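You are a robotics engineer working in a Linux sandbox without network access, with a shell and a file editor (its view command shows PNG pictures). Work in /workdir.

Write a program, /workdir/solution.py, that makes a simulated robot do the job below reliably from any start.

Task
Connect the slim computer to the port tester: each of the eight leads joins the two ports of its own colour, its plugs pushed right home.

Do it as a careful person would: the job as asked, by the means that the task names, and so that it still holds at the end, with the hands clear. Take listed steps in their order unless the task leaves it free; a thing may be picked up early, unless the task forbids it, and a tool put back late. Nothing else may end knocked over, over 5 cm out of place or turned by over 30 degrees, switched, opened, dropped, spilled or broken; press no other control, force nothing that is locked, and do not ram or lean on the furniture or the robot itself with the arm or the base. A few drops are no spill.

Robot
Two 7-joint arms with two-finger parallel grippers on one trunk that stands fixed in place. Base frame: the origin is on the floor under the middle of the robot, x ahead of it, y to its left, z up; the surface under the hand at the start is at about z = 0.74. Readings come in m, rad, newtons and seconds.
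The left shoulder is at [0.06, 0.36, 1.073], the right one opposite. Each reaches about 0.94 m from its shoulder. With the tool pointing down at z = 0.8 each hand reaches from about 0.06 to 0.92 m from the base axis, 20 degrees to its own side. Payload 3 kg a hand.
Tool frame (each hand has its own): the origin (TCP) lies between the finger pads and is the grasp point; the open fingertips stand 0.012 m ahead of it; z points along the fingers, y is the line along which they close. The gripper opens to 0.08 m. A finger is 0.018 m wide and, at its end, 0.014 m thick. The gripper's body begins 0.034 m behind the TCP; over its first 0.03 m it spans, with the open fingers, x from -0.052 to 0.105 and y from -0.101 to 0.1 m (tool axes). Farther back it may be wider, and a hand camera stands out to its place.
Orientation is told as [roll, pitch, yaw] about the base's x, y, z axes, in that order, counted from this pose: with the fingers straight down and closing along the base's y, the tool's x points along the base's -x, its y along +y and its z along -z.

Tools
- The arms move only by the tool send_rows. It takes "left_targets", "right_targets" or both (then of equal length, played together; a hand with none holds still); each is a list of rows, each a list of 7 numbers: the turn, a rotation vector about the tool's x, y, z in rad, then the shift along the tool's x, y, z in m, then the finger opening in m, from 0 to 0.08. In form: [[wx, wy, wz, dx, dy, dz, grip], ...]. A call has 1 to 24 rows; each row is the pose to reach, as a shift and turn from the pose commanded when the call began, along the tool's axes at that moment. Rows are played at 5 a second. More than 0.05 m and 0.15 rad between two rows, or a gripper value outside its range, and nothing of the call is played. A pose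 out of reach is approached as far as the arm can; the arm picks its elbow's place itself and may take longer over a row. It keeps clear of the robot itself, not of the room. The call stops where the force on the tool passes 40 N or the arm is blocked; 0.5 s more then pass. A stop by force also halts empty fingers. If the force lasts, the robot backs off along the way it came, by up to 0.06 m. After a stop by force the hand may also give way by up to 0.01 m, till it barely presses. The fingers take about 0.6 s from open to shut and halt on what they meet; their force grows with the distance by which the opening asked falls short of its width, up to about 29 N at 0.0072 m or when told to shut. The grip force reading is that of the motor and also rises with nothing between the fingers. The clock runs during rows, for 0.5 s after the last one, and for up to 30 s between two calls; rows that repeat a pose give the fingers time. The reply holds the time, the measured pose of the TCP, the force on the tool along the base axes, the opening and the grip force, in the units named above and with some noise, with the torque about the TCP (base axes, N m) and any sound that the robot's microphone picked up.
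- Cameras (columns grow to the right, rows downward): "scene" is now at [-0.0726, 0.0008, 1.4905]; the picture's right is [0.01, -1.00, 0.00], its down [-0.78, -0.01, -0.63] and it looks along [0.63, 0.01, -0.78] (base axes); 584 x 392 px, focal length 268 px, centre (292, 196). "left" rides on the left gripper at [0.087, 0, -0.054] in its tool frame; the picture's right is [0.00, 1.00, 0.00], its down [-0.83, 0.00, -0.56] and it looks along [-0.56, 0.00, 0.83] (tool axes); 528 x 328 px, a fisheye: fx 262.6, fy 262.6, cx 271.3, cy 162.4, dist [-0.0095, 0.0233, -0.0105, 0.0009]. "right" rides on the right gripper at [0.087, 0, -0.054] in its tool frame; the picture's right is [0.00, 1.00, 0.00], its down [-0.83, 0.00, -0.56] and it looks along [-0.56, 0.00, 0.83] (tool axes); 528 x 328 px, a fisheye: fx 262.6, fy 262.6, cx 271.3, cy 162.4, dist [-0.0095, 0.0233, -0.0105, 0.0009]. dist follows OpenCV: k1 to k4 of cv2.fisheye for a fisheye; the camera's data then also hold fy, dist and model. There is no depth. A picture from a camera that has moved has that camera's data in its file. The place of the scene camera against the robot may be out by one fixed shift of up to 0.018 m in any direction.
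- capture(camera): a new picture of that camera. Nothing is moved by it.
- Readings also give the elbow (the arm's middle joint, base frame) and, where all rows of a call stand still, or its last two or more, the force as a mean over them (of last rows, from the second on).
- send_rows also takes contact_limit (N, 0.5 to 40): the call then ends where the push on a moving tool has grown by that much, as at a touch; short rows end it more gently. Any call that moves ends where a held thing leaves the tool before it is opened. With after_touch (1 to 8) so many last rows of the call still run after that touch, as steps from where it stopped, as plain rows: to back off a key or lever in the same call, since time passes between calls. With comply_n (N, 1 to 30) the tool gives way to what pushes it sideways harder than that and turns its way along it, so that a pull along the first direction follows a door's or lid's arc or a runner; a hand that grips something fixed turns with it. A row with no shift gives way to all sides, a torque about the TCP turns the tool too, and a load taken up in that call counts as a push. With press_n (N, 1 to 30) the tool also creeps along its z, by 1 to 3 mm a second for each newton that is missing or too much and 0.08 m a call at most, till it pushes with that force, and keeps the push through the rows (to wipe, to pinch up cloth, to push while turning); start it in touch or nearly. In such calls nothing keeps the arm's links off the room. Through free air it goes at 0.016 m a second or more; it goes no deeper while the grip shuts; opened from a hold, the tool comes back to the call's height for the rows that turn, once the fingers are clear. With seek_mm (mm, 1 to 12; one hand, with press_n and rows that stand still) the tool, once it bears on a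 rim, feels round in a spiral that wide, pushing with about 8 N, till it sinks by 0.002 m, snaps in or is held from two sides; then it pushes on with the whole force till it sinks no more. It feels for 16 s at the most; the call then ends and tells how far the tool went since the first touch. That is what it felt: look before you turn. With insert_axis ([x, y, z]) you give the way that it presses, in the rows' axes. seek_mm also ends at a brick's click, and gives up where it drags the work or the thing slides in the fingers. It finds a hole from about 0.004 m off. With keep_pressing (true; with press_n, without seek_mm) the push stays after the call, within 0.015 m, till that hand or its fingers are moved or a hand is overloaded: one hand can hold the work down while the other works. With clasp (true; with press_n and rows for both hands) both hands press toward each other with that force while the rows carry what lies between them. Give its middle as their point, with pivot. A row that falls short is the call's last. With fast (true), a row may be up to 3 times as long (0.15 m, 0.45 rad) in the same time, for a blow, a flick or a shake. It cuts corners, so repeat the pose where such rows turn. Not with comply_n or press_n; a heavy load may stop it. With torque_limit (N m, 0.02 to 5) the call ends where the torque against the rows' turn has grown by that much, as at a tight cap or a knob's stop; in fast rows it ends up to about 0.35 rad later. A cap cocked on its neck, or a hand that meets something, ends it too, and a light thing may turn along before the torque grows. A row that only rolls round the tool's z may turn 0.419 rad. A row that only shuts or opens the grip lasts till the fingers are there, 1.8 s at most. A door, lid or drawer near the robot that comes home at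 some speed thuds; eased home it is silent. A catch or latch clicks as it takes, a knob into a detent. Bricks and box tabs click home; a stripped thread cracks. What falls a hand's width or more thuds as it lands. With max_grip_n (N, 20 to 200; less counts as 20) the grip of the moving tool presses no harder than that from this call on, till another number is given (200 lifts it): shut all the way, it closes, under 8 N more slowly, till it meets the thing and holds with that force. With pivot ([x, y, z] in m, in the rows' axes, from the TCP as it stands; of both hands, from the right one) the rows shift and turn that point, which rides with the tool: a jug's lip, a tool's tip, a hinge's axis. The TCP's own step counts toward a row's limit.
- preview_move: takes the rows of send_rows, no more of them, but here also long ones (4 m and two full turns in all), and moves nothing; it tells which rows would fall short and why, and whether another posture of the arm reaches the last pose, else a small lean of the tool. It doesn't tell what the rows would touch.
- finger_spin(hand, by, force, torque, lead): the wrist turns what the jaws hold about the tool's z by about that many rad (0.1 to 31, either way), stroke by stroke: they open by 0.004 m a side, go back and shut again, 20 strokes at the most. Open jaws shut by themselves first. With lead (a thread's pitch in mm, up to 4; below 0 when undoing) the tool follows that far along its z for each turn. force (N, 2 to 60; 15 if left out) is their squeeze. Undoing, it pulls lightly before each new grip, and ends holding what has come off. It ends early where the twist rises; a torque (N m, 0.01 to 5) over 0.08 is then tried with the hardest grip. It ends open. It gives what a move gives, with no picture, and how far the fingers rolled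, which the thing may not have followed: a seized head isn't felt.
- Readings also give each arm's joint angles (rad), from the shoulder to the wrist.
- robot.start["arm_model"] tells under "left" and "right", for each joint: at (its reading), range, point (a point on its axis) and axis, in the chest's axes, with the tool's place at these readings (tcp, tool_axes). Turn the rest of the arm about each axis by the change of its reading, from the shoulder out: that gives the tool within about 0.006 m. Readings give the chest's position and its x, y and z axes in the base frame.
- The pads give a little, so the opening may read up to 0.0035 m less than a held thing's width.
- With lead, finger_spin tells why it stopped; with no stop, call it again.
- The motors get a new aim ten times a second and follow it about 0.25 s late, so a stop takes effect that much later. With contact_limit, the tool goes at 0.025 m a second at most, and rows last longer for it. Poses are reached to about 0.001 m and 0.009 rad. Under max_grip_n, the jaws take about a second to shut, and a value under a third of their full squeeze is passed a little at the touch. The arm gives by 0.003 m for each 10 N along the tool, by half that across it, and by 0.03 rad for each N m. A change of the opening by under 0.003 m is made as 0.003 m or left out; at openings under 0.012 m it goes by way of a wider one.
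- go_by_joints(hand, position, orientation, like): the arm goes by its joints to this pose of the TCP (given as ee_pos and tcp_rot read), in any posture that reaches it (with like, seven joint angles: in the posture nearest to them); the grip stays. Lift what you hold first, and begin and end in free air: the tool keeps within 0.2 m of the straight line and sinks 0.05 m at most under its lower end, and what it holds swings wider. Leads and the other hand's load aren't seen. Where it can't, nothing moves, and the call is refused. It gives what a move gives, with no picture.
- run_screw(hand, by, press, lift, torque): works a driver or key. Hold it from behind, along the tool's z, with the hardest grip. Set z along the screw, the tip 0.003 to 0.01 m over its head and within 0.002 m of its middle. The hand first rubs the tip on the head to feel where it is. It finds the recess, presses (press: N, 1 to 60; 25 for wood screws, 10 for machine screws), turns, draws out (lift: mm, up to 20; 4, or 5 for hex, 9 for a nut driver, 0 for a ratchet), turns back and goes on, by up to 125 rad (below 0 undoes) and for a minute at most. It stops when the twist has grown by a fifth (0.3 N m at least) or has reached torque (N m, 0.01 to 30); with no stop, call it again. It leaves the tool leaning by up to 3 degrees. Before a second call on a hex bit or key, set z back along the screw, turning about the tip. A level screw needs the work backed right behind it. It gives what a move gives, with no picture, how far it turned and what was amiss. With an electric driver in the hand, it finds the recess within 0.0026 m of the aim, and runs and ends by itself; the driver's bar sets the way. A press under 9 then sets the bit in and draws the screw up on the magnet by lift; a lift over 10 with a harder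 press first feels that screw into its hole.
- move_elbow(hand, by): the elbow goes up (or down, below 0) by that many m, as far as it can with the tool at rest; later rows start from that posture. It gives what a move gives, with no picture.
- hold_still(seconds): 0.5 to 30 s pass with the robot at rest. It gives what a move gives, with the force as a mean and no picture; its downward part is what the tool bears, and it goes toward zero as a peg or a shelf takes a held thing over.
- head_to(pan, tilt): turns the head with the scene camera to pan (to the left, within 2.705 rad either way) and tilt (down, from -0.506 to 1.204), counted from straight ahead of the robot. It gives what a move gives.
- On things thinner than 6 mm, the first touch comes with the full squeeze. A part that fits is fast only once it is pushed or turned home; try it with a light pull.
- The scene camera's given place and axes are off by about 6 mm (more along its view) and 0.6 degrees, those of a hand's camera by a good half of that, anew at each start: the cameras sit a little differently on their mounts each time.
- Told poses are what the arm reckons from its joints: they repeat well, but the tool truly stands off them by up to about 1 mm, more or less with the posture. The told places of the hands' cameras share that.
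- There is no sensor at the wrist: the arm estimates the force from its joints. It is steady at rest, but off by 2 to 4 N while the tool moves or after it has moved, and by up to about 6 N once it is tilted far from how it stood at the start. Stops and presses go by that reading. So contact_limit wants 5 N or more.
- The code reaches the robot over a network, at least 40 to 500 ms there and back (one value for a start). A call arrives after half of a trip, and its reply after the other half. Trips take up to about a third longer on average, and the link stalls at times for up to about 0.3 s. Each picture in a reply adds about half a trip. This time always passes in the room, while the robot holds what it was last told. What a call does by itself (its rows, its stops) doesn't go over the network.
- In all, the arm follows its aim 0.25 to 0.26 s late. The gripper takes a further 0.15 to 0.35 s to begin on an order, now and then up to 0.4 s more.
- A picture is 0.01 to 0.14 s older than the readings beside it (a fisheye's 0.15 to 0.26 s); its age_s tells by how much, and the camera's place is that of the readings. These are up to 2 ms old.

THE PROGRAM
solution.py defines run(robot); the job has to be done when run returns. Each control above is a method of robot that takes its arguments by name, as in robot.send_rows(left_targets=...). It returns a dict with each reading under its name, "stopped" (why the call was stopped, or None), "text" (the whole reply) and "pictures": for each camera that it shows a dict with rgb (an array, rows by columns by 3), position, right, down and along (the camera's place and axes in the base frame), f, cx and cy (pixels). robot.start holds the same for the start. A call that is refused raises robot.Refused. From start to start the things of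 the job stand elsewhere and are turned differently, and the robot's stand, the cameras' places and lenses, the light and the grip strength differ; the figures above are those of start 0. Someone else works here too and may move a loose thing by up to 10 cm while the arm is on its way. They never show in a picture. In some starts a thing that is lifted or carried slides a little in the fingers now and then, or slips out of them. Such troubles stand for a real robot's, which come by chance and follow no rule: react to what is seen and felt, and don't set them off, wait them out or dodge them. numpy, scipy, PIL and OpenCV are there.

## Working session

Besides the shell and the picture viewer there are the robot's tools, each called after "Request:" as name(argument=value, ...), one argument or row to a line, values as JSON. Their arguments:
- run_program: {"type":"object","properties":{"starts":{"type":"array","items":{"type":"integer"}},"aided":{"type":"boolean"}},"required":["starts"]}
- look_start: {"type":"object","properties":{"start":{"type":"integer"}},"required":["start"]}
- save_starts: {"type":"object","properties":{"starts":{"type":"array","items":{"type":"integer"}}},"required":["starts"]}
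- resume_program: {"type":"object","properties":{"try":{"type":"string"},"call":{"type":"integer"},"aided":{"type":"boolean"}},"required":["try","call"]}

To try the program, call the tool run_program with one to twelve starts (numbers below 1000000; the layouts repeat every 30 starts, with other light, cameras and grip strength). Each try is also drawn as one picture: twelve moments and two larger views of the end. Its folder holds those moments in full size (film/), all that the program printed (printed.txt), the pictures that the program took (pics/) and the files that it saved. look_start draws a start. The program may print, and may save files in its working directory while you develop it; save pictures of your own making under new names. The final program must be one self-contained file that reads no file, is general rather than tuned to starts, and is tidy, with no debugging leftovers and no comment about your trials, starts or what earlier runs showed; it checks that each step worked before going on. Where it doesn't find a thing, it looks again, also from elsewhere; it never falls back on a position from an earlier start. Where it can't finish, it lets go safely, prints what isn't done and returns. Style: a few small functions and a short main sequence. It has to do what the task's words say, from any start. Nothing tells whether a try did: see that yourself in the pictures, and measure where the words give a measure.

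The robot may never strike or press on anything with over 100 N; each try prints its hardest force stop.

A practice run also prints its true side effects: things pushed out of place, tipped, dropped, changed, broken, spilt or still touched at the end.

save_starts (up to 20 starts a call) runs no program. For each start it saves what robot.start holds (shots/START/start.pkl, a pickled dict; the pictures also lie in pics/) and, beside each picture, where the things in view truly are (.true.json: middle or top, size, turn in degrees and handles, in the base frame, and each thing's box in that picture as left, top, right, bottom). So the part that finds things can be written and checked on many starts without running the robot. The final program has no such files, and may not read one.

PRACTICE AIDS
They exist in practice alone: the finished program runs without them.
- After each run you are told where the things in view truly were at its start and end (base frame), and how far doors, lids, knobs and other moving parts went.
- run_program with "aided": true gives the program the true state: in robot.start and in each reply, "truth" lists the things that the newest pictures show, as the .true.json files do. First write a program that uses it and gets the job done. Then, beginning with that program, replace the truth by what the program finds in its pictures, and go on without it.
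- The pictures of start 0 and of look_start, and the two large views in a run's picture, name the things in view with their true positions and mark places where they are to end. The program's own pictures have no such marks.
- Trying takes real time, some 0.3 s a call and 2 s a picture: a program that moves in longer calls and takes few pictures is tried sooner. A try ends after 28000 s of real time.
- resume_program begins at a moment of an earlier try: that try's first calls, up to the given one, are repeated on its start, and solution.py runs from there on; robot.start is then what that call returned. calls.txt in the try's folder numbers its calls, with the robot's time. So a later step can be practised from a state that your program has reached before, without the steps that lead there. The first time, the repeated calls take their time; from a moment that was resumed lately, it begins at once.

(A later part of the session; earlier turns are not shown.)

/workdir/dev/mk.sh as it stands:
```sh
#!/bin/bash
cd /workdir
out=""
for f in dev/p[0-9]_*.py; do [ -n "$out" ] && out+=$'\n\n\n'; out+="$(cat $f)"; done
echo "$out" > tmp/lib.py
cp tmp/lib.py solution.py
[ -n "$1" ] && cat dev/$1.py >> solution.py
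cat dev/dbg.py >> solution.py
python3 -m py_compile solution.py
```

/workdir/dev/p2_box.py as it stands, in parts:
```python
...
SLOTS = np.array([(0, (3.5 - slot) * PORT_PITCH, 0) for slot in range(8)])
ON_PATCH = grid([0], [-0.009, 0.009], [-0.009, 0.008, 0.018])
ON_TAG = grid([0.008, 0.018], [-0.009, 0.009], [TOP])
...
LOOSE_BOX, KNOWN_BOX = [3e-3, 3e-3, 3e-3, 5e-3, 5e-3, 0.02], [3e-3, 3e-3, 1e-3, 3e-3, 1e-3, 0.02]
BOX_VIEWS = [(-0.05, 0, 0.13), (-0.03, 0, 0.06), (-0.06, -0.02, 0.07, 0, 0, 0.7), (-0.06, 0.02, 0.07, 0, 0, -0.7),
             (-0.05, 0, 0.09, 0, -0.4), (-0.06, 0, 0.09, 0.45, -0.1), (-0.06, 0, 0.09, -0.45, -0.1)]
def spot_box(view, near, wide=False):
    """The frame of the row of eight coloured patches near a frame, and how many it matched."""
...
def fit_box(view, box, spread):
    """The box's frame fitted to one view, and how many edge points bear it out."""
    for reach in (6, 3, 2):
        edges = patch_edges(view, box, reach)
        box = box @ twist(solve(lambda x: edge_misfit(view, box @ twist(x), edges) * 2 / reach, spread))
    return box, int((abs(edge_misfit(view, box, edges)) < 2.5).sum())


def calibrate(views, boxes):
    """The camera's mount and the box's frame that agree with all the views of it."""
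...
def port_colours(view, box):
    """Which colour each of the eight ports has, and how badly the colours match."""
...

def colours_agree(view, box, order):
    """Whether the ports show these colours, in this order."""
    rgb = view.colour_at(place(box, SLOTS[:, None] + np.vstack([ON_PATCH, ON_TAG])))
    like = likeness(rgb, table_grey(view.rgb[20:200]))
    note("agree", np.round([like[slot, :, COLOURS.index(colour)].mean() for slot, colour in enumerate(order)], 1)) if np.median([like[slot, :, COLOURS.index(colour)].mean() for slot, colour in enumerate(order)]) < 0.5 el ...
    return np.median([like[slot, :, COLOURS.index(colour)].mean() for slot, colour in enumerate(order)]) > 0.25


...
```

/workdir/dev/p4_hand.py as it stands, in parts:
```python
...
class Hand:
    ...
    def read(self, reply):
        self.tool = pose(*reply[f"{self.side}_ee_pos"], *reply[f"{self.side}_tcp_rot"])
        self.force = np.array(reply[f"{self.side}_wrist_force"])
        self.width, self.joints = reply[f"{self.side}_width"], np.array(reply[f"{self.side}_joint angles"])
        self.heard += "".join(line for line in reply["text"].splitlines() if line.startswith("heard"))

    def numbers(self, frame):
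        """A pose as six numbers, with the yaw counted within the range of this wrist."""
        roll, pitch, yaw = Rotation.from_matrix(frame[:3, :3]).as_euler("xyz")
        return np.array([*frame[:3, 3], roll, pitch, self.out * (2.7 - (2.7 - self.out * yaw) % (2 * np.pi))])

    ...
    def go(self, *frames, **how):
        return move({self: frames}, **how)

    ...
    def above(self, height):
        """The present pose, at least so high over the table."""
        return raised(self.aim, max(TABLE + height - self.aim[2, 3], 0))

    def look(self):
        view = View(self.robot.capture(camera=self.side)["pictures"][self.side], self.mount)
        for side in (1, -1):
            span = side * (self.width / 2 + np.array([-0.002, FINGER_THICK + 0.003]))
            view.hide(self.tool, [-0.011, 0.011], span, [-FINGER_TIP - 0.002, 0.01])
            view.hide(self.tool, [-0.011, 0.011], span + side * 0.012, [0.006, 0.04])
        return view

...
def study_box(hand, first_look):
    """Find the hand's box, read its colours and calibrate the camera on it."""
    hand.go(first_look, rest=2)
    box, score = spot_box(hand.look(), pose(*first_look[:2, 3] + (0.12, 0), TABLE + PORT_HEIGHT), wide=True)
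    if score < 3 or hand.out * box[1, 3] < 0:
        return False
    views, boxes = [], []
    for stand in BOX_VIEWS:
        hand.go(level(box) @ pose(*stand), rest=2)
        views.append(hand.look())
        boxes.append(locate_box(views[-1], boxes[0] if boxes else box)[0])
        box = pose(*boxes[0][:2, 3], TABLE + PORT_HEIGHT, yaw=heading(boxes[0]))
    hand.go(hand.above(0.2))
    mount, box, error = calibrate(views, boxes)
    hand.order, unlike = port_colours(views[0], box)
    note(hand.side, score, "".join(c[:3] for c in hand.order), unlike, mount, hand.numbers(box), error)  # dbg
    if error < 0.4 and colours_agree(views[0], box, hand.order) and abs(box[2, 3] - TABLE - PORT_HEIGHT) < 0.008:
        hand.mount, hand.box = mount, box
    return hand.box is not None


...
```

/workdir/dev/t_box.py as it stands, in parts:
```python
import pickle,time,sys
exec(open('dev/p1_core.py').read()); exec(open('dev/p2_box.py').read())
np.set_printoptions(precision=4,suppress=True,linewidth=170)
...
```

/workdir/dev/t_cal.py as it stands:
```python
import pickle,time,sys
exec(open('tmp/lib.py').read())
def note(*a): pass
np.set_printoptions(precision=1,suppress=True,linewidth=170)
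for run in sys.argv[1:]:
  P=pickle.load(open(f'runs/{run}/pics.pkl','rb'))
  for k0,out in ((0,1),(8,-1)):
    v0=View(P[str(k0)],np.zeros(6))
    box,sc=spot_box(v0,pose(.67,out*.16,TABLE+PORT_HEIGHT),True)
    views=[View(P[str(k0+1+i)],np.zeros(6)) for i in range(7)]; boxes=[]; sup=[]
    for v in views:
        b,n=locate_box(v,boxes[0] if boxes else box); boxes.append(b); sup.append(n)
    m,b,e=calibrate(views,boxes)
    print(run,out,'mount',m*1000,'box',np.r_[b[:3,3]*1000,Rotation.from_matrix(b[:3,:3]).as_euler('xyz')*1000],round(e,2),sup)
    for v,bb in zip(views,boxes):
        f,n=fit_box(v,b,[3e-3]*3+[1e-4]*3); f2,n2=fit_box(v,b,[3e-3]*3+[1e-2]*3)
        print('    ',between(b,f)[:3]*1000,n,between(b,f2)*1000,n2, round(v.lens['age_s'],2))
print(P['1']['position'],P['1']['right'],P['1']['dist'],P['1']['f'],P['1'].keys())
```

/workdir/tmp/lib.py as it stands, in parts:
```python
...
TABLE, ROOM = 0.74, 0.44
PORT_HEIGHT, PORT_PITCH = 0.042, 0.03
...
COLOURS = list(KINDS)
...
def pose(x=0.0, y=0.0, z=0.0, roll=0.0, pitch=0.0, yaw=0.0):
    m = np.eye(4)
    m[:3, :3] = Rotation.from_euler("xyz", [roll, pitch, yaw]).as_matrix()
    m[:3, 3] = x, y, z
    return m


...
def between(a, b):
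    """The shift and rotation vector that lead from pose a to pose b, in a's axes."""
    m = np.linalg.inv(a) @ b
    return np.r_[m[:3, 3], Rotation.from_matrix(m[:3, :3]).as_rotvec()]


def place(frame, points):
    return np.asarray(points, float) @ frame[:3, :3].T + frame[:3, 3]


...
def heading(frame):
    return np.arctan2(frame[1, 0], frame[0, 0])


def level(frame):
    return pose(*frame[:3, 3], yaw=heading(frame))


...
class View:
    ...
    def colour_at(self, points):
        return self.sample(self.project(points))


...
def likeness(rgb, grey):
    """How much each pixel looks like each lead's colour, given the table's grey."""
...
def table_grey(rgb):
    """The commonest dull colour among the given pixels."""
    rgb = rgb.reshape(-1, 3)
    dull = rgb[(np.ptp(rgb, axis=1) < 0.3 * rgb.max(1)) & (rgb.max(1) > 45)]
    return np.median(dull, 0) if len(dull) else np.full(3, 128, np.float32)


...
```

```bash
cd /workdir; python3 - <<'E'
p='dev/p2_box.py'; s=open(p).read()
a=s.index("def colours_agree")
s=s[:a]+'''def agreement(view, box, order):
    """How well the ports show these colours in this order, from 0 to 1."""
    rgb = view.colour_at(place(box, SLOTS[:, None] + np.vstack([ON_PATCH, ON_TAG])))
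    like = likeness(rgb, table_grey(view.rgb[20:200]))
    return np.median([like[slot, :, COLOURS.index(colour)].mean() for slot, colour in enumerate(order)])


def locate_box(view, near, order=None, wide=False):
    """The box's frame and its support, from a rough frame. The colours settle which port is which."""
    near = spot_box(view, near, wide)[0]
    fits = [fit_box(view, near @ pose(y=slots * PORT_PITCH), LOOSE_BOX) for slots in (-1, 0, 1)]
    return max(fits, key=lambda fit: agreement(view, fit[0], order) if order else -port_colours(view, fit[0])[1])
'''
open(p,'w').write(s)
p='dev/p4_hand.py'; s=open(p).read()
a=s.index("    views, boxes = [], []"); 
s=s[:a]+'''    views, boxes, order = [], [], None
    for stand in BOX_VIEWS:
        hand.go(level(box) @ pose(*stand), rest=2)
        views.append(hand.look())
        boxes.append(locate_box(views[-1], boxes[0] if boxes else box, order)[0])
        box = pose(*boxes[0][:2, 3], TABLE + PORT_HEIGHT, yaw=heading(boxes[0]))
        order = port_colours(views[0], boxes[0])[0]
    hand.go(hand.above(0.2))
    mount, box, error = calibrate(views, boxes)
    note(hand.side, round(score, 1), "".join(c[:3] for c in order), np.round(mount * 1000, 1), hand.numbers(box), round(error, 2), [round(float(agreement(v, box, order)), 1) for v in views])  # dbg
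    if error < 0.45 and agreement(views[0], box, order) > 0.3 and abs(box[2, 3] - TABLE - PORT_HEIGHT) < 0.01:
        hand.mount, hand.box, hand.order = mount, box, order
    return hand.box is not None


def follow_box(hand, view):
    """Bring the box's frame up to date; tell whether the view shows the box."""
    box, support = fit_box(view, hand.box, KNOWN_BOX)
    if support < 90 or agreement(view, box, hand.order) < 0.25:
        box, support = locate_box(view, hand.box, hand.order, wide=True)
    note("box", hand.side, support, np.round(between(hand.box, box) * 1000, 1), round(float(agreement(view, box, hand.order)), 2))  # dbg
    if support < 70 or agreement(view, box, hand.order) < 0.25:
        return False
    hand.box = box
    return True
'''
open(p,'w').write(s)
p='dev/t_cal.py'; s=open(p).read()
s=s.replace("boxes=[]; sup=[]","boxes=[]; sup=[]; order=None").replace("b,n=locate_box(v,boxes[0] if boxes else box); boxes.append(b); sup.append(n)","b,n=locate_box(v,boxes[0] if boxes else box,order); boxes.append(b); sup.append(n); order=port_colours(views[0],boxes[0])[0]")
s=s.replace("round(v.lens['age_s'],2)","round(float(agreement(v,b,order)),2)")
open(p,'w').write(s)
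E
dev/mk.sh e7; python3 dev/t_cal.py 016_start60 017_start60 017_start64 | cut -c1-140
```

```text
016_start60 1 mount [0.9 1.5 0.1 2.4 4.2 2.9] box [614.5 183.3 780.5   1.7   3.2 -53.8] 0.14 [195, 182, 217, 211, 216, 180, 169]
     [0.1 0.1 0.2] 204 [ 0.2  0.1  0.2  0.5 -3.8 -1. ] 200 0.98
     [0.  0.1 0.1] 175 [ 0.   0.1  0.   1.1 -3.7  1.5] 177 0.8
     [ 0.1  0.1 -0.1] 218 [ 0.   0.1 -0.1 -1.6 -1.1 -1.8] 220 0.97
     [-0.1 -0.1  0.1] 212 [-0.1 -0.1  0.1  1.1 -0.8  1. ] 207 0.94
     [-0.2 -0.1 -0.2] 214 [-0.3 -0.1 -0.1  0.2  1.7 -0.4] 208 1.0
     [ 0.1  0.1 -0. ] 172 [ 0.1  0.1  0.  -1.   1.3  0.7] 178 0.7
     [-0.1 -0.2  0.2] 178 [-0.1 -0.2  0.2  2.   0.7  1.6] 166 0.8
016_start60 -1 mount [ 1.  -1.3 -0.6 -3.3  6.7 -6.5] box [ 608.6 -123.7  782.2    0.3    1.6 -107.6] 0.15 [220, 178, 216, 219, 211, 172, 191
     [ 0.2  0.1 -0.2] 215 [ 0.3  0.  -0.1  0.8 -9.1  1.2] 221 0.98
     [ 0.1  0.1 -0.1] 180 [ 0.   0.1 -0.1 -0.5 -0.6  0.8] 185 0.9
     [ 0.1  0.1 -0.2] 224 [ 0.1  0.1 -0.2 -0.1 -0.9 -0.9] 225 0.98
     [-0.1  0.1  0.2] 198 [-0.2  0.1  0.3  1.5  1.9  1.3] 214 0.92
     [-0.1 -0.2  0.1] 215 [-0.1 -0.1  0.1  0.3  2.2 -0.9] 210 1.0
     [-0.2 -0.  -0.1] 168 [-0.2 -0.  -0.1 -1.   6.2  1. ] 170 0.9
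     [-0.2 -0.   0.2] 193 [-0.2 -0.   0.2  0.6  0.7  0.3] 186 0.91
017_start60 1 mount [ 1.6  1.8 -0.1  3.1  0.6  5.7] box [614.5 183.2 780.7   0.9   3.8 -58.3] 0.18 [210, 181, 214, 212, 214, 175, 160]
     [0.  0.1 0.2] 211 [ 0.   0.1  0.2  0.4 -1.7 -0.1] 212 0.98
     [ 0.1  0.1 -0.4] 181 [ 0.1  0.1 -0.4  0.1 -2.8  0.1] 179 0.82
     [0.2 0.1 0. ] 215 [ 0.2  0.1  0.1 -2.2 -2.4 -1.3] 214 0.97
     [-0.1 -0.1  0.2] 208 [-0.1 -0.2  0.2  1.1  0.9  0.7] 212 0.95
     [-0.4 -0.1  0. ] 209 [-0.4 -0.1 -0.   1.9 -0.   0.7] 214 1.0
     [ 0.2  0.2 -0. ] 167 [ 0.2  0.2  0.  -1.6  2.2  1.6] 177 0.73
     [-0.  -0.1  0.1] 160 [-0.  -0.1  0.1  1.3 -3.1  0.9] 169 0.81
017_start60 -1 mount [ 0.9 -1.6 -0.5 -5.3 10.7 -5.4] box [ 608.5 -123.1  782.1    3.7    1.3 -105.8] 0.16 [226, 173, 216, 210, 225, 166, 184
     [ 0.2  0.1 -0.1] 221 [  0.3   0.1  -0.1  -0.6 -10.6  -1.3] 230 0.98
     [0.  0.2 0.3] 171 [-0.   0.1  0.3  0.2  4.4 -0.5] 172 0.87
     [-0.1  0.   0.1] 208 [-0.   0.   0.1  0.6  0.4 -0.8] 215 0.98
     [-0.  -0.1  0. ] 207 [-0.  -0.1  0.  -0.3 -0.6  1. ] 208 0.92
     [-0.   0.1 -0.1] 221 [-0.   0.  -0.1  0.2  2.4  1.4] 222 0.99
     [-0.2  0.  -0.1] 167 [-0.2  0.  -0.1 -0.2  4.3  0. ] 176 0.9
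     [-0.2 -0.2 -0.1] 169 [-0.2 -0.3 -0.1  0.5  1.8  0.6] 177 0.91
017_start64 1 mount [-4.9 -0.9  7.5 -1.2 -1.9  0.2] box [623.5 220.2 781.   -0.8   3.6   1.6] 0.35 [195, 151, 204, 175, 205, 160, 143]
     [ 0.2 -0.2  0.1] 194 [ 0.3 -0.2  0.1 -1.  -5.1  1.1] 193 1.0
     [0.2 0.1 0.4] 157 [ 0.2  0.1  0.4 -1.1 -0.8 -0.2] 159 0.85
     [-0.1  0.4  0. ] 192 [-0.1  0.4  0.1 -1.5 -1.9 -1.3] 201 0.9
     [-0.1 -0.2  0.4] 179 [-0.1 -0.2  0.4 -0.4 -0.8  0.3] 173 0.98
     [-0.1 -0.4 -0.8] 185 [-0.1 -0.4 -0.7 -1.9  1.7 -0.3] 193 1.0
     [-0.3  0.5  0.2] 129 [-0.3  0.6 -0.1  6.6  3.1 -0.6] 165 0.94
     [-0.2 -0.2  0.2] 152 [-0.2 -0.2  0.3 -0.2 -1.   0.5] 151 0.88
017_start64 -1 mount [-0.8  3.9 -2.  -4.9  2.5  2.9] box [599.8 -78.8 787.1  -0.4  28.2  54.4] 0.31 [227, 157, 216, 213, 209, 163, 148]
     [ 0.2  0.1 -0.5] 219 [ 0.2  0.  -0.6  4.   6.6  1.7] 205 0.96
     [ 0.  -0.  -0.3] 163 [-0.  -0.1 -0.3  2.1  1.5  1.6] 149 0.8
     [ 0.4  0.7 -0.1] 208 [ 0.4  0.7 -0.2  2.1  3.   0.5] 218 0.94
     [0.6 0.1 0.1] 204 [0.5 0.1 0.2 0.6 2.3 2.4] 210 0.94
     [ 0.  -0.1 -0. ] 194 [-0.1 -0.2 -0.   2.1  3.5  2.5] 214 0.99
     [-0.  -0.2 -0.5] 164 [ 0.1 -0.2 -0.6  2.1  4.2  2.4] 159 0.89
     [-0.3 -0.5  0.4] 116 [-0.3 -0.5  0.3 -6.4  2.6  2. ] 154 0.75
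[0.5 0.2 1. ] [-0.  1. -0.] [-0.  0. -0.  0.] 262.6 dict_keys(['position', 'right', 'down', 'along', 'f', 'cx', 'cy', 'fy', 'dist', 'model',
```

```bash
cd /workdir; ls; ls dev; wc -l dev/p*.py; cat dev/p1_core.py dev/p2_box.py
```

```text
__pycache__
dev
pics
runs
shots
solution.py
start0
tmp
arm.py
base.py
dbg.py
e1.py
e2.py
e3.py
e4.py
e5.py
e6.py
e7.py
ecommon.py
exp.py
lg.sh
mk.sh
motion.py
p1_core.py
p2_box.py
p3_plug.py
p4_hand.py
p5_look.py
p6_handle.py
p7_main.py
plans.py
sheet.py
t_box.py
t_cal.py
t_fit.py
t_hue.py
t_lay.py
t_plan.py
t_plugs.py
t_spot.py
t_study.py
t_top.py
v0.py
  172 dev/p1_core.py
  115 dev/p2_box.py
  155 dev/p3_plug.py
  154 dev/p4_hand.py
   53 dev/p5_look.py
  167 dev/p6_handle.py
   92 dev/p7_main.py
   13 dev/plans.py
  921 total
"""Join a computer and a port tester with eight colour-coded leads.

Lengths are in metres and poses are 4 x 4 matrices in the base frame. A box's frame lies in
the middle of its row of ports, x into the box and z up. A plug's frame lies on its shoulder
(where the body meets the metal tip), x toward the tip: when it is home, it is the port's frame.
"""
from collections import Counter, namedtuple

import cv2
import numpy as np
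from scipy.ndimage import gaussian_filter1d, percentile_filter
from scipy.optimize import linear_sum_assignment
from scipy.spatial.transform import Rotation

TABLE, ROOM = 0.74, 0.44
PORT_HEIGHT, PORT_PITCH = 0.042, 0.03
BOX_WIDTH, BOX_DEPTH, TOP = 0.266, 0.16, 0.0301
PATCH_SIDE, PATCH_LOW, PATCH_HIGH, TAG_NEAR, TAG_FAR = 0.0136, -0.014, 0.023, 0.0032, 0.0223
RELIEF_WIDTH, CABLE, LEAD, SAG = 0.006, 0.004, 0.56, 1.1e-4
FINGER_THICK, FINGER_WIDE, FINGER_TIP, OPEN = 0.014, 0.018, 0.012, 0.08

Kind = namedtuple("Kind", "tint width height body tip round")
KINDS = {
    "black": Kind((0.34, 0.33, 0.33), 0.012, 0.012, 0.030, 0.010, True),
    "red": Kind((1.34, 0.42, 0.38), 0.020, 0.011, 0.028, 0.009, False),
    "blue": Kind((0.38, 0.63, 1.23), 0.016, 0.009, 0.028, 0.009, False),
    "white": Kind((1.55, 1.49, 1.41), 0.016, 0.009, 0.028, 0.009, False),
    "yellow": Kind((1.62, 1.32, 0.31), 0.015, 0.013, 0.025, 0.014, False),
    "green": Kind((0.58, 1.16, 0.52), 0.010, 0.010, 0.026, 0.014, True),
    "pink": Kind((1.52, 0.98, 1.14), 0.010, 0.010, 0.026, 0.014, True),
    "orange": Kind((1.53, 0.80, 0.32), 0.010, 0.010, 0.026, 0.014, True),
}
COLOURS = list(KINDS)
FINGERS_DOWN = np.diag([-1.0, 1.0, -1.0, 1.0])


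# ---------------------------------------------------------------- geometry

def pose(x=0.0, y=0.0, z=0.0, roll=0.0, pitch=0.0, yaw=0.0):
    m = np.eye(4)
    m[:3, :3] = Rotation.from_euler("xyz", [roll, pitch, yaw]).as_matrix()
    m[:3, 3] = x, y, z
    return m


def twist(change):
    """The pose of a shift (three numbers) and a rotation vector (three more)."""
    m = np.eye(4)
    m[:3, :3] = cv2.Rodrigues(np.array(change[3:], float))[0]
    m[:3, 3] = change[:3]
    return m


def between(a, b):
    """The shift and rotation vector that lead from pose a to pose b, in a's axes."""
    m = np.linalg.inv(a) @ b
    return np.r_[m[:3, 3], Rotation.from_matrix(m[:3, :3]).as_rotvec()]


def place(frame, points):
    return np.asarray(points, float) @ frame[:3, :3].T + frame[:3, 3]


def local(frame, points):
    return (np.asarray(points, float) - frame[:3, 3]) @ frame[:3, :3]


def heading(frame):
    return np.arctan2(frame[1, 0], frame[0, 0])


def level(frame):
    return pose(*frame[:3, 3], yaw=heading(frame))


def raised(frame, height):
    return pose(z=height) @ frame


def apart(a, b):
    """The distance of two frames along the table."""
    return np.linalg.norm(a[:2, 3] - b[:2, 3])


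def grid(xs, ys, zs):
    return np.stack(np.meshgrid(xs, ys, zs, indexing="ij"), -1).reshape(-1, 3)


def solve(misfit, spread, start=None, rounds=4):
    """Robust least squares for parameters that are expected within +-spread of zero."""
    spread = np.asarray(spread, float)
    x = np.zeros(len(spread)) if start is None else start / spread
    for _ in range(rounds):
        r = misfit(x * spread)
        slope = np.stack([(misfit((x + e) * spread) - r) * 1e3 for e in np.eye(len(x)) * 1e-3], 1)
        weighted = slope / (1 + (r / 2) ** 2)[:, None]
        x = x - np.linalg.solve(slope.T @ weighted + np.eye(len(x)), weighted.T @ r + x)
    return x * spread


# ---------------------------------------------------------------- pictures

class View:
    """A hand camera's picture; `mount` corrects the told place of the camera."""

    def __init__(self, picture, mount):
        self.lens = picture
        self.rgb = picture["rgb"].astype(np.float32)
        axes = np.array([picture["right"], picture["down"], picture["along"]]).T
        self.told = pose(*picture["position"])
        self.told[:3, :3] = Rotation.from_matrix(axes).as_matrix()
        self.frame = self.told @ twist(mount)
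        self.hidden = np.zeros(self.rgb.shape[:2], np.uint8)

    def project(self, points):
        p, k = local(self.frame, points), self.lens["dist"]
        r = np.hypot(p[..., 0], p[..., 1]) + 1e-12
        t = np.arctan2(r, p[..., 2])
        gain = t * np.polyval([k[3], k[2], k[1], k[0], 1], t * t) / r
        focal, centre = [self.lens["f"], self.lens["fy"]], [self.lens["cx"], self.lens["cy"]]
        return p[..., :2] * gain[..., None] * focal + centre

    def shows(self, pixels):
        height, width = self.rgb.shape[:2]
        u, v = pixels[..., 0], pixels[..., 1]
        inside_lens = np.hypot(u - self.lens["cx"], v - self.lens["cy"]) < 1.03 * self.lens["f"]
        return inside_lens & (u > 2) & (u < width - 3) & (v > 2) & (v < height - 3)

    def hide(self, frame, xs, ys, zs):
        """Mark what a cuboid covers."""
        for low, high in zip(ys[:-1], ys[1:]):
            corners = self.project(place(frame, grid(xs, [low, high], zs)))
            cv2.fillConvexPoly(self.hidden, cv2.convexHull(np.int32(np.round(corners))), 1)

    def sample(self, pixels):
        rows = pixels.reshape(len(pixels), -1, 2).astype(np.float32)
        return cv2.remap(self.rgb, rows, None, cv2.INTER_CUBIC).reshape(*pixels.shape[:-1], 3)

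    def colour_at(self, points):
        return self.sample(self.project(points))


def ramp(value, zero, one):
    return np.clip((value - zero) / (one - zero), 0, 1)


def chroma(rgb):
    """Hue and saturation as the angle and length of a complex number."""
    return np.asarray(rgb, np.float32) @ np.exp(2j * np.pi / 3 * np.arange(3)).astype(np.complex64)


def likeness(rgb, grey):
    """How much each pixel looks like each lead's colour, given the table's grey."""
    seen = rgb / grey
    tints = np.array([kind.tint for kind in KINDS.values()], np.float32)
    shade = np.clip(seen.max(-1, keepdims=True) / 0.9, 0.45, 1)
    share = chroma(seen)[..., None] / chroma(tints) / shade
    like = ramp(abs(np.angle(share)), 0.27, 0.14) * ramp(abs(share), 0.15, 0.75)
    white = np.minimum(KINDS["white"].tint[0], 255 / grey[..., 0]).clip(1.08) - 1
    dull = ramp(abs(chroma(seen)) / (seen.mean(-1) + 0.3), 0.22, 0.14)
    like[..., COLOURS.index("white")] = dull * ramp((seen[..., 0] - 1) / white, 0.25, 0.7)
    like[..., COLOURS.index("black")] = dull * ramp(seen.mean(-1), 0.62, 0.42)
    return like.astype(np.float32)


def table_grey(rgb):
    """The commonest dull colour among the given pixels."""
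    rgb = rgb.reshape(-1, 3)
    dull = rgb[(np.ptp(rgb, axis=1) < 0.3 * rgb.max(1)) & (rgb.max(1) > 45)]
    return np.median(dull, 0) if len(dull) else np.full(3, 128, np.float32)


# ---------------------------------------------------------------- the two boxes

SLOTS = np.array([(0, (3.5 - slot) * PORT_PITCH, 0) for slot in range(8)])
ON_PATCH = grid([0], [-0.009, 0.009], [-0.009, 0.008, 0.018])
ON_TAG = grid([0.008, 0.018], [-0.009, 0.009], [TOP])
OFF_PATCH = np.array([(0, 0, -0.02), (0, 0, 0.027), (0.028, 0, TOP)])
LOOSE_BOX, KNOWN_BOX = [3e-3, 3e-3, 3e-3, 5e-3, 5e-3, 0.02], [3e-3, 3e-3, 1e-3, 3e-3, 1e-3, 0.02]
BOX_VIEWS = [(-0.05, 0, 0.13), (-0.03, 0, 0.06), (-0.06, -0.02, 0.07, 0, 0, 0.7), (-0.06, 0.02, 0.07, 0, 0, -0.7),
             (-0.05, 0, 0.09, 0, -0.4), (-0.06, 0, 0.09, 0.45, -0.1), (-0.06, 0, 0.09, -0.45, -0.1)]


def spot_box(view, near, wide=False):
    """The frame of the row of eight coloured patches near a frame, and how many it matched."""
    grey = table_grey(view.rgb[20:200])
    like = np.delete(likeness(view.rgb, grey), COLOURS.index("white"), -1)
    like = cv2.GaussianBlur(like, (0, 0), 1.5)
    marks = SLOTS[:, None] + np.vstack([ON_PATCH, ON_TAG, OFF_PATCH])
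    weights = np.r_[np.full(10, 1 / 10), np.full(3, -1 / 5)].astype(np.float32)
    for reach, turn, count in [(0.16, 0.28, 73)] * wide + [(0.016, 0.09, 13), (0.004, 0.02, 7)]:
        shifts = grid(np.linspace(-reach, reach, count), np.linspace(-reach, reach, count // 2 + 1), [0])
        best = (-np.inf, near)
        for yaw in np.linspace(-turn, turn, 9):
            frame = near @ pose(yaw=yaw)
            pixels = view.project(place(frame, shifts[:, None, None] + marks))
            u, v = (np.where(view.shows(pixels), pixels[..., i] + 0.5, 0).astype(int) for i in (0, 1))
            score = np.einsum("nspc,p->nsc", like[v, u], weights).max(1).sum(1)
            if score.max() > best[0]:
                best = (score.max(), frame @ pose(*shifts[score.argmax()]))
        near = best[1]
    return near, best[0]


def patch_rims():
    """Points on the borders of the patches on a box's face and top, each with its way out, its way along and a point inside."""
    rims = []
    for corner, up, length in ((np.array([0, 0, PATCH_LOW]), np.array([0, 0, 1]), PATCH_HIGH - PATCH_LOW),
                               (np.array([TAG_NEAR, 0, TOP]), np.array([1, 0, 0]), TAG_FAR - TAG_NEAR)):
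        left, inside = np.array([0, 1, 0]), corner + up * (length - 0.006)
        for side in (1, -1):
            rims += [(corner + side * PATCH_SIDE * left + at * up, side * left, up, inside) for at in np.arange(0.003, length - 0.002, 0.006)]
            rims += [(corner + (side > 0) * length * up + at * left, side * up, left, inside) for at in np.linspace(-0.01, 0.01, 5)]
    return (np.array(rims) + SLOTS[:, None, None] * [[1], [0], [0], [1]]).reshape(-1, 4, 3).transpose(1, 0, 2)


def patch_edges(view, box, reach):
    """Points on the patches' borders (box frame), with the pixel and the normal seen for each."""
    points, outward, along, inside = patch_rims()
    pixels = view.project(place(box, points))
    along = view.project(place(box, points + 1e-3 * along)) - pixels
    normals = along[:, ::-1] * (1, -1) / np.linalg.norm(along, axis=1, keepdims=True)
    normals *= np.sign(((view.project(place(box, points + 1e-3 * outward)) - pixels) * normals).sum(1))[:, None]
    inside = np.median(view.colour_at(place(box, inside[:, None] + grid([0], [-0.008, 0, 0.008], [0]))), 1)
    steps = np.arange(-reach - 2, reach + 2.1, 0.25)
    profile = view.sample(pixels[:, None] + steps[:, None] * normals[:, None])
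    unlike = np.linalg.norm(profile - inside[:, None], axis=2)
    rise = gaussian_filter1d(unlike, 2.5, order=1)
    leaves_patch = unlike[:, :-16] < 0.45 * unlike[:, 16:]
    peak = (rise[:, 8:-8] * leaves_patch * np.exp(-(steps[8:-8] / reach) ** 2)).argmax(1) + 8
    before, top, after = (rise[np.arange(len(peak)), peak + i] for i in (-1, 0, 1))
    offset = steps[peak] + 0.125 * (before - after) / np.minimum(before - 2 * top + after, -1e-6)
    good = view.shows(pixels) & (top > 1.2) & (top >= np.maximum(before, after)) & (abs(offset) < reach)
    return points[good], (pixels + offset[:, None] * normals)[good], normals[good]


def edge_misfit(view, box, edges):
    points, pixels, normals = edges
    return ((view.project(place(box, points)) - pixels) * normals).sum(1) / 0.25


def fit_box(view, box, spread):
    """The box's frame fitted to one view, and how many edge points bear it out."""
    for reach in (6, 3, 2):
        edges = patch_edges(view, box, reach)
        box = box @ twist(solve(lambda x: edge_misfit(view, box @ twist(x), edges) * 2 / reach, spread))
    return box, int((abs(edge_misfit(view, box, edges)) < 2.5).sum())


def calibrate(views, boxes):
    """The camera's mount and the box's frame that agree with all the views of it."""
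    edges = [patch_edges(view, box, 2) for view, box in zip(views, boxes)]
    guess = pose(*boxes[0][:2, 3], TABLE + PORT_HEIGHT, yaw=heading(boxes[0]))

    def misfit(x):
        for view in views:
            view.frame = view.told @ twist(x[:6])
        return np.concatenate([edge_misfit(v, guess @ twist(x[6:]), e) for v, e in zip(views, edges)])

    x = None
    for noise in (60, 20, 6):
        x = solve(lambda x: misfit(x) / noise, [4e-3, 4e-3, 4e-3] + [7e-3] * 3 + [0.01, 0.01, 3e-3, 0.01, 0.02, 0.05], x)
    return x[:6], guess @ twist(x[6:]), np.median(abs(misfit(x))) * 0.25


def port_colours(view, box):
    """Which colour each of the eight ports has, and how badly the colours match."""
    seen = np.median(view.colour_at(place(box, SLOTS[:, None] + np.vstack([ON_PATCH[2::3], ON_TAG]))), 1).clip(1)
    tints = np.array([kind.tint for kind in KINDS.values()])
    seen, tints = (np.log(c / c.mean(0) + 0.1) for c in (seen, tints))
    unlike = ((seen[:, None] - tints) ** 2).sum(2)
    slots, colours = linear_sum_assignment(unlike)
    return [COLOURS[i] for i in colours], unlike[slots, colours].sum()


def agreement(view, box, order):
    """How well the ports show these colours in this order, from 0 to 1."""
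    rgb = view.colour_at(place(box, SLOTS[:, None] + np.vstack([ON_PATCH, ON_TAG])))
    like = likeness(rgb, table_grey(view.rgb[20:200]))
    return np.median([like[slot, :, COLOURS.index(colour)].mean() for slot, colour in enumerate(order)])


def locate_box(view, near, order=None, wide=False):
    """The box's frame and its support, from a rough frame. The colours settle which port is which."""
    near = spot_box(view, near, wide)[0]
    fits = [fit_box(view, near @ pose(y=slots * PORT_PITCH), LOOSE_BOX) for slots in (-1, 0, 1)]
    return max(fits, key=lambda fit: agreement(view, fit[0], order) if order else -port_colours(view, fit[0])[1])
```

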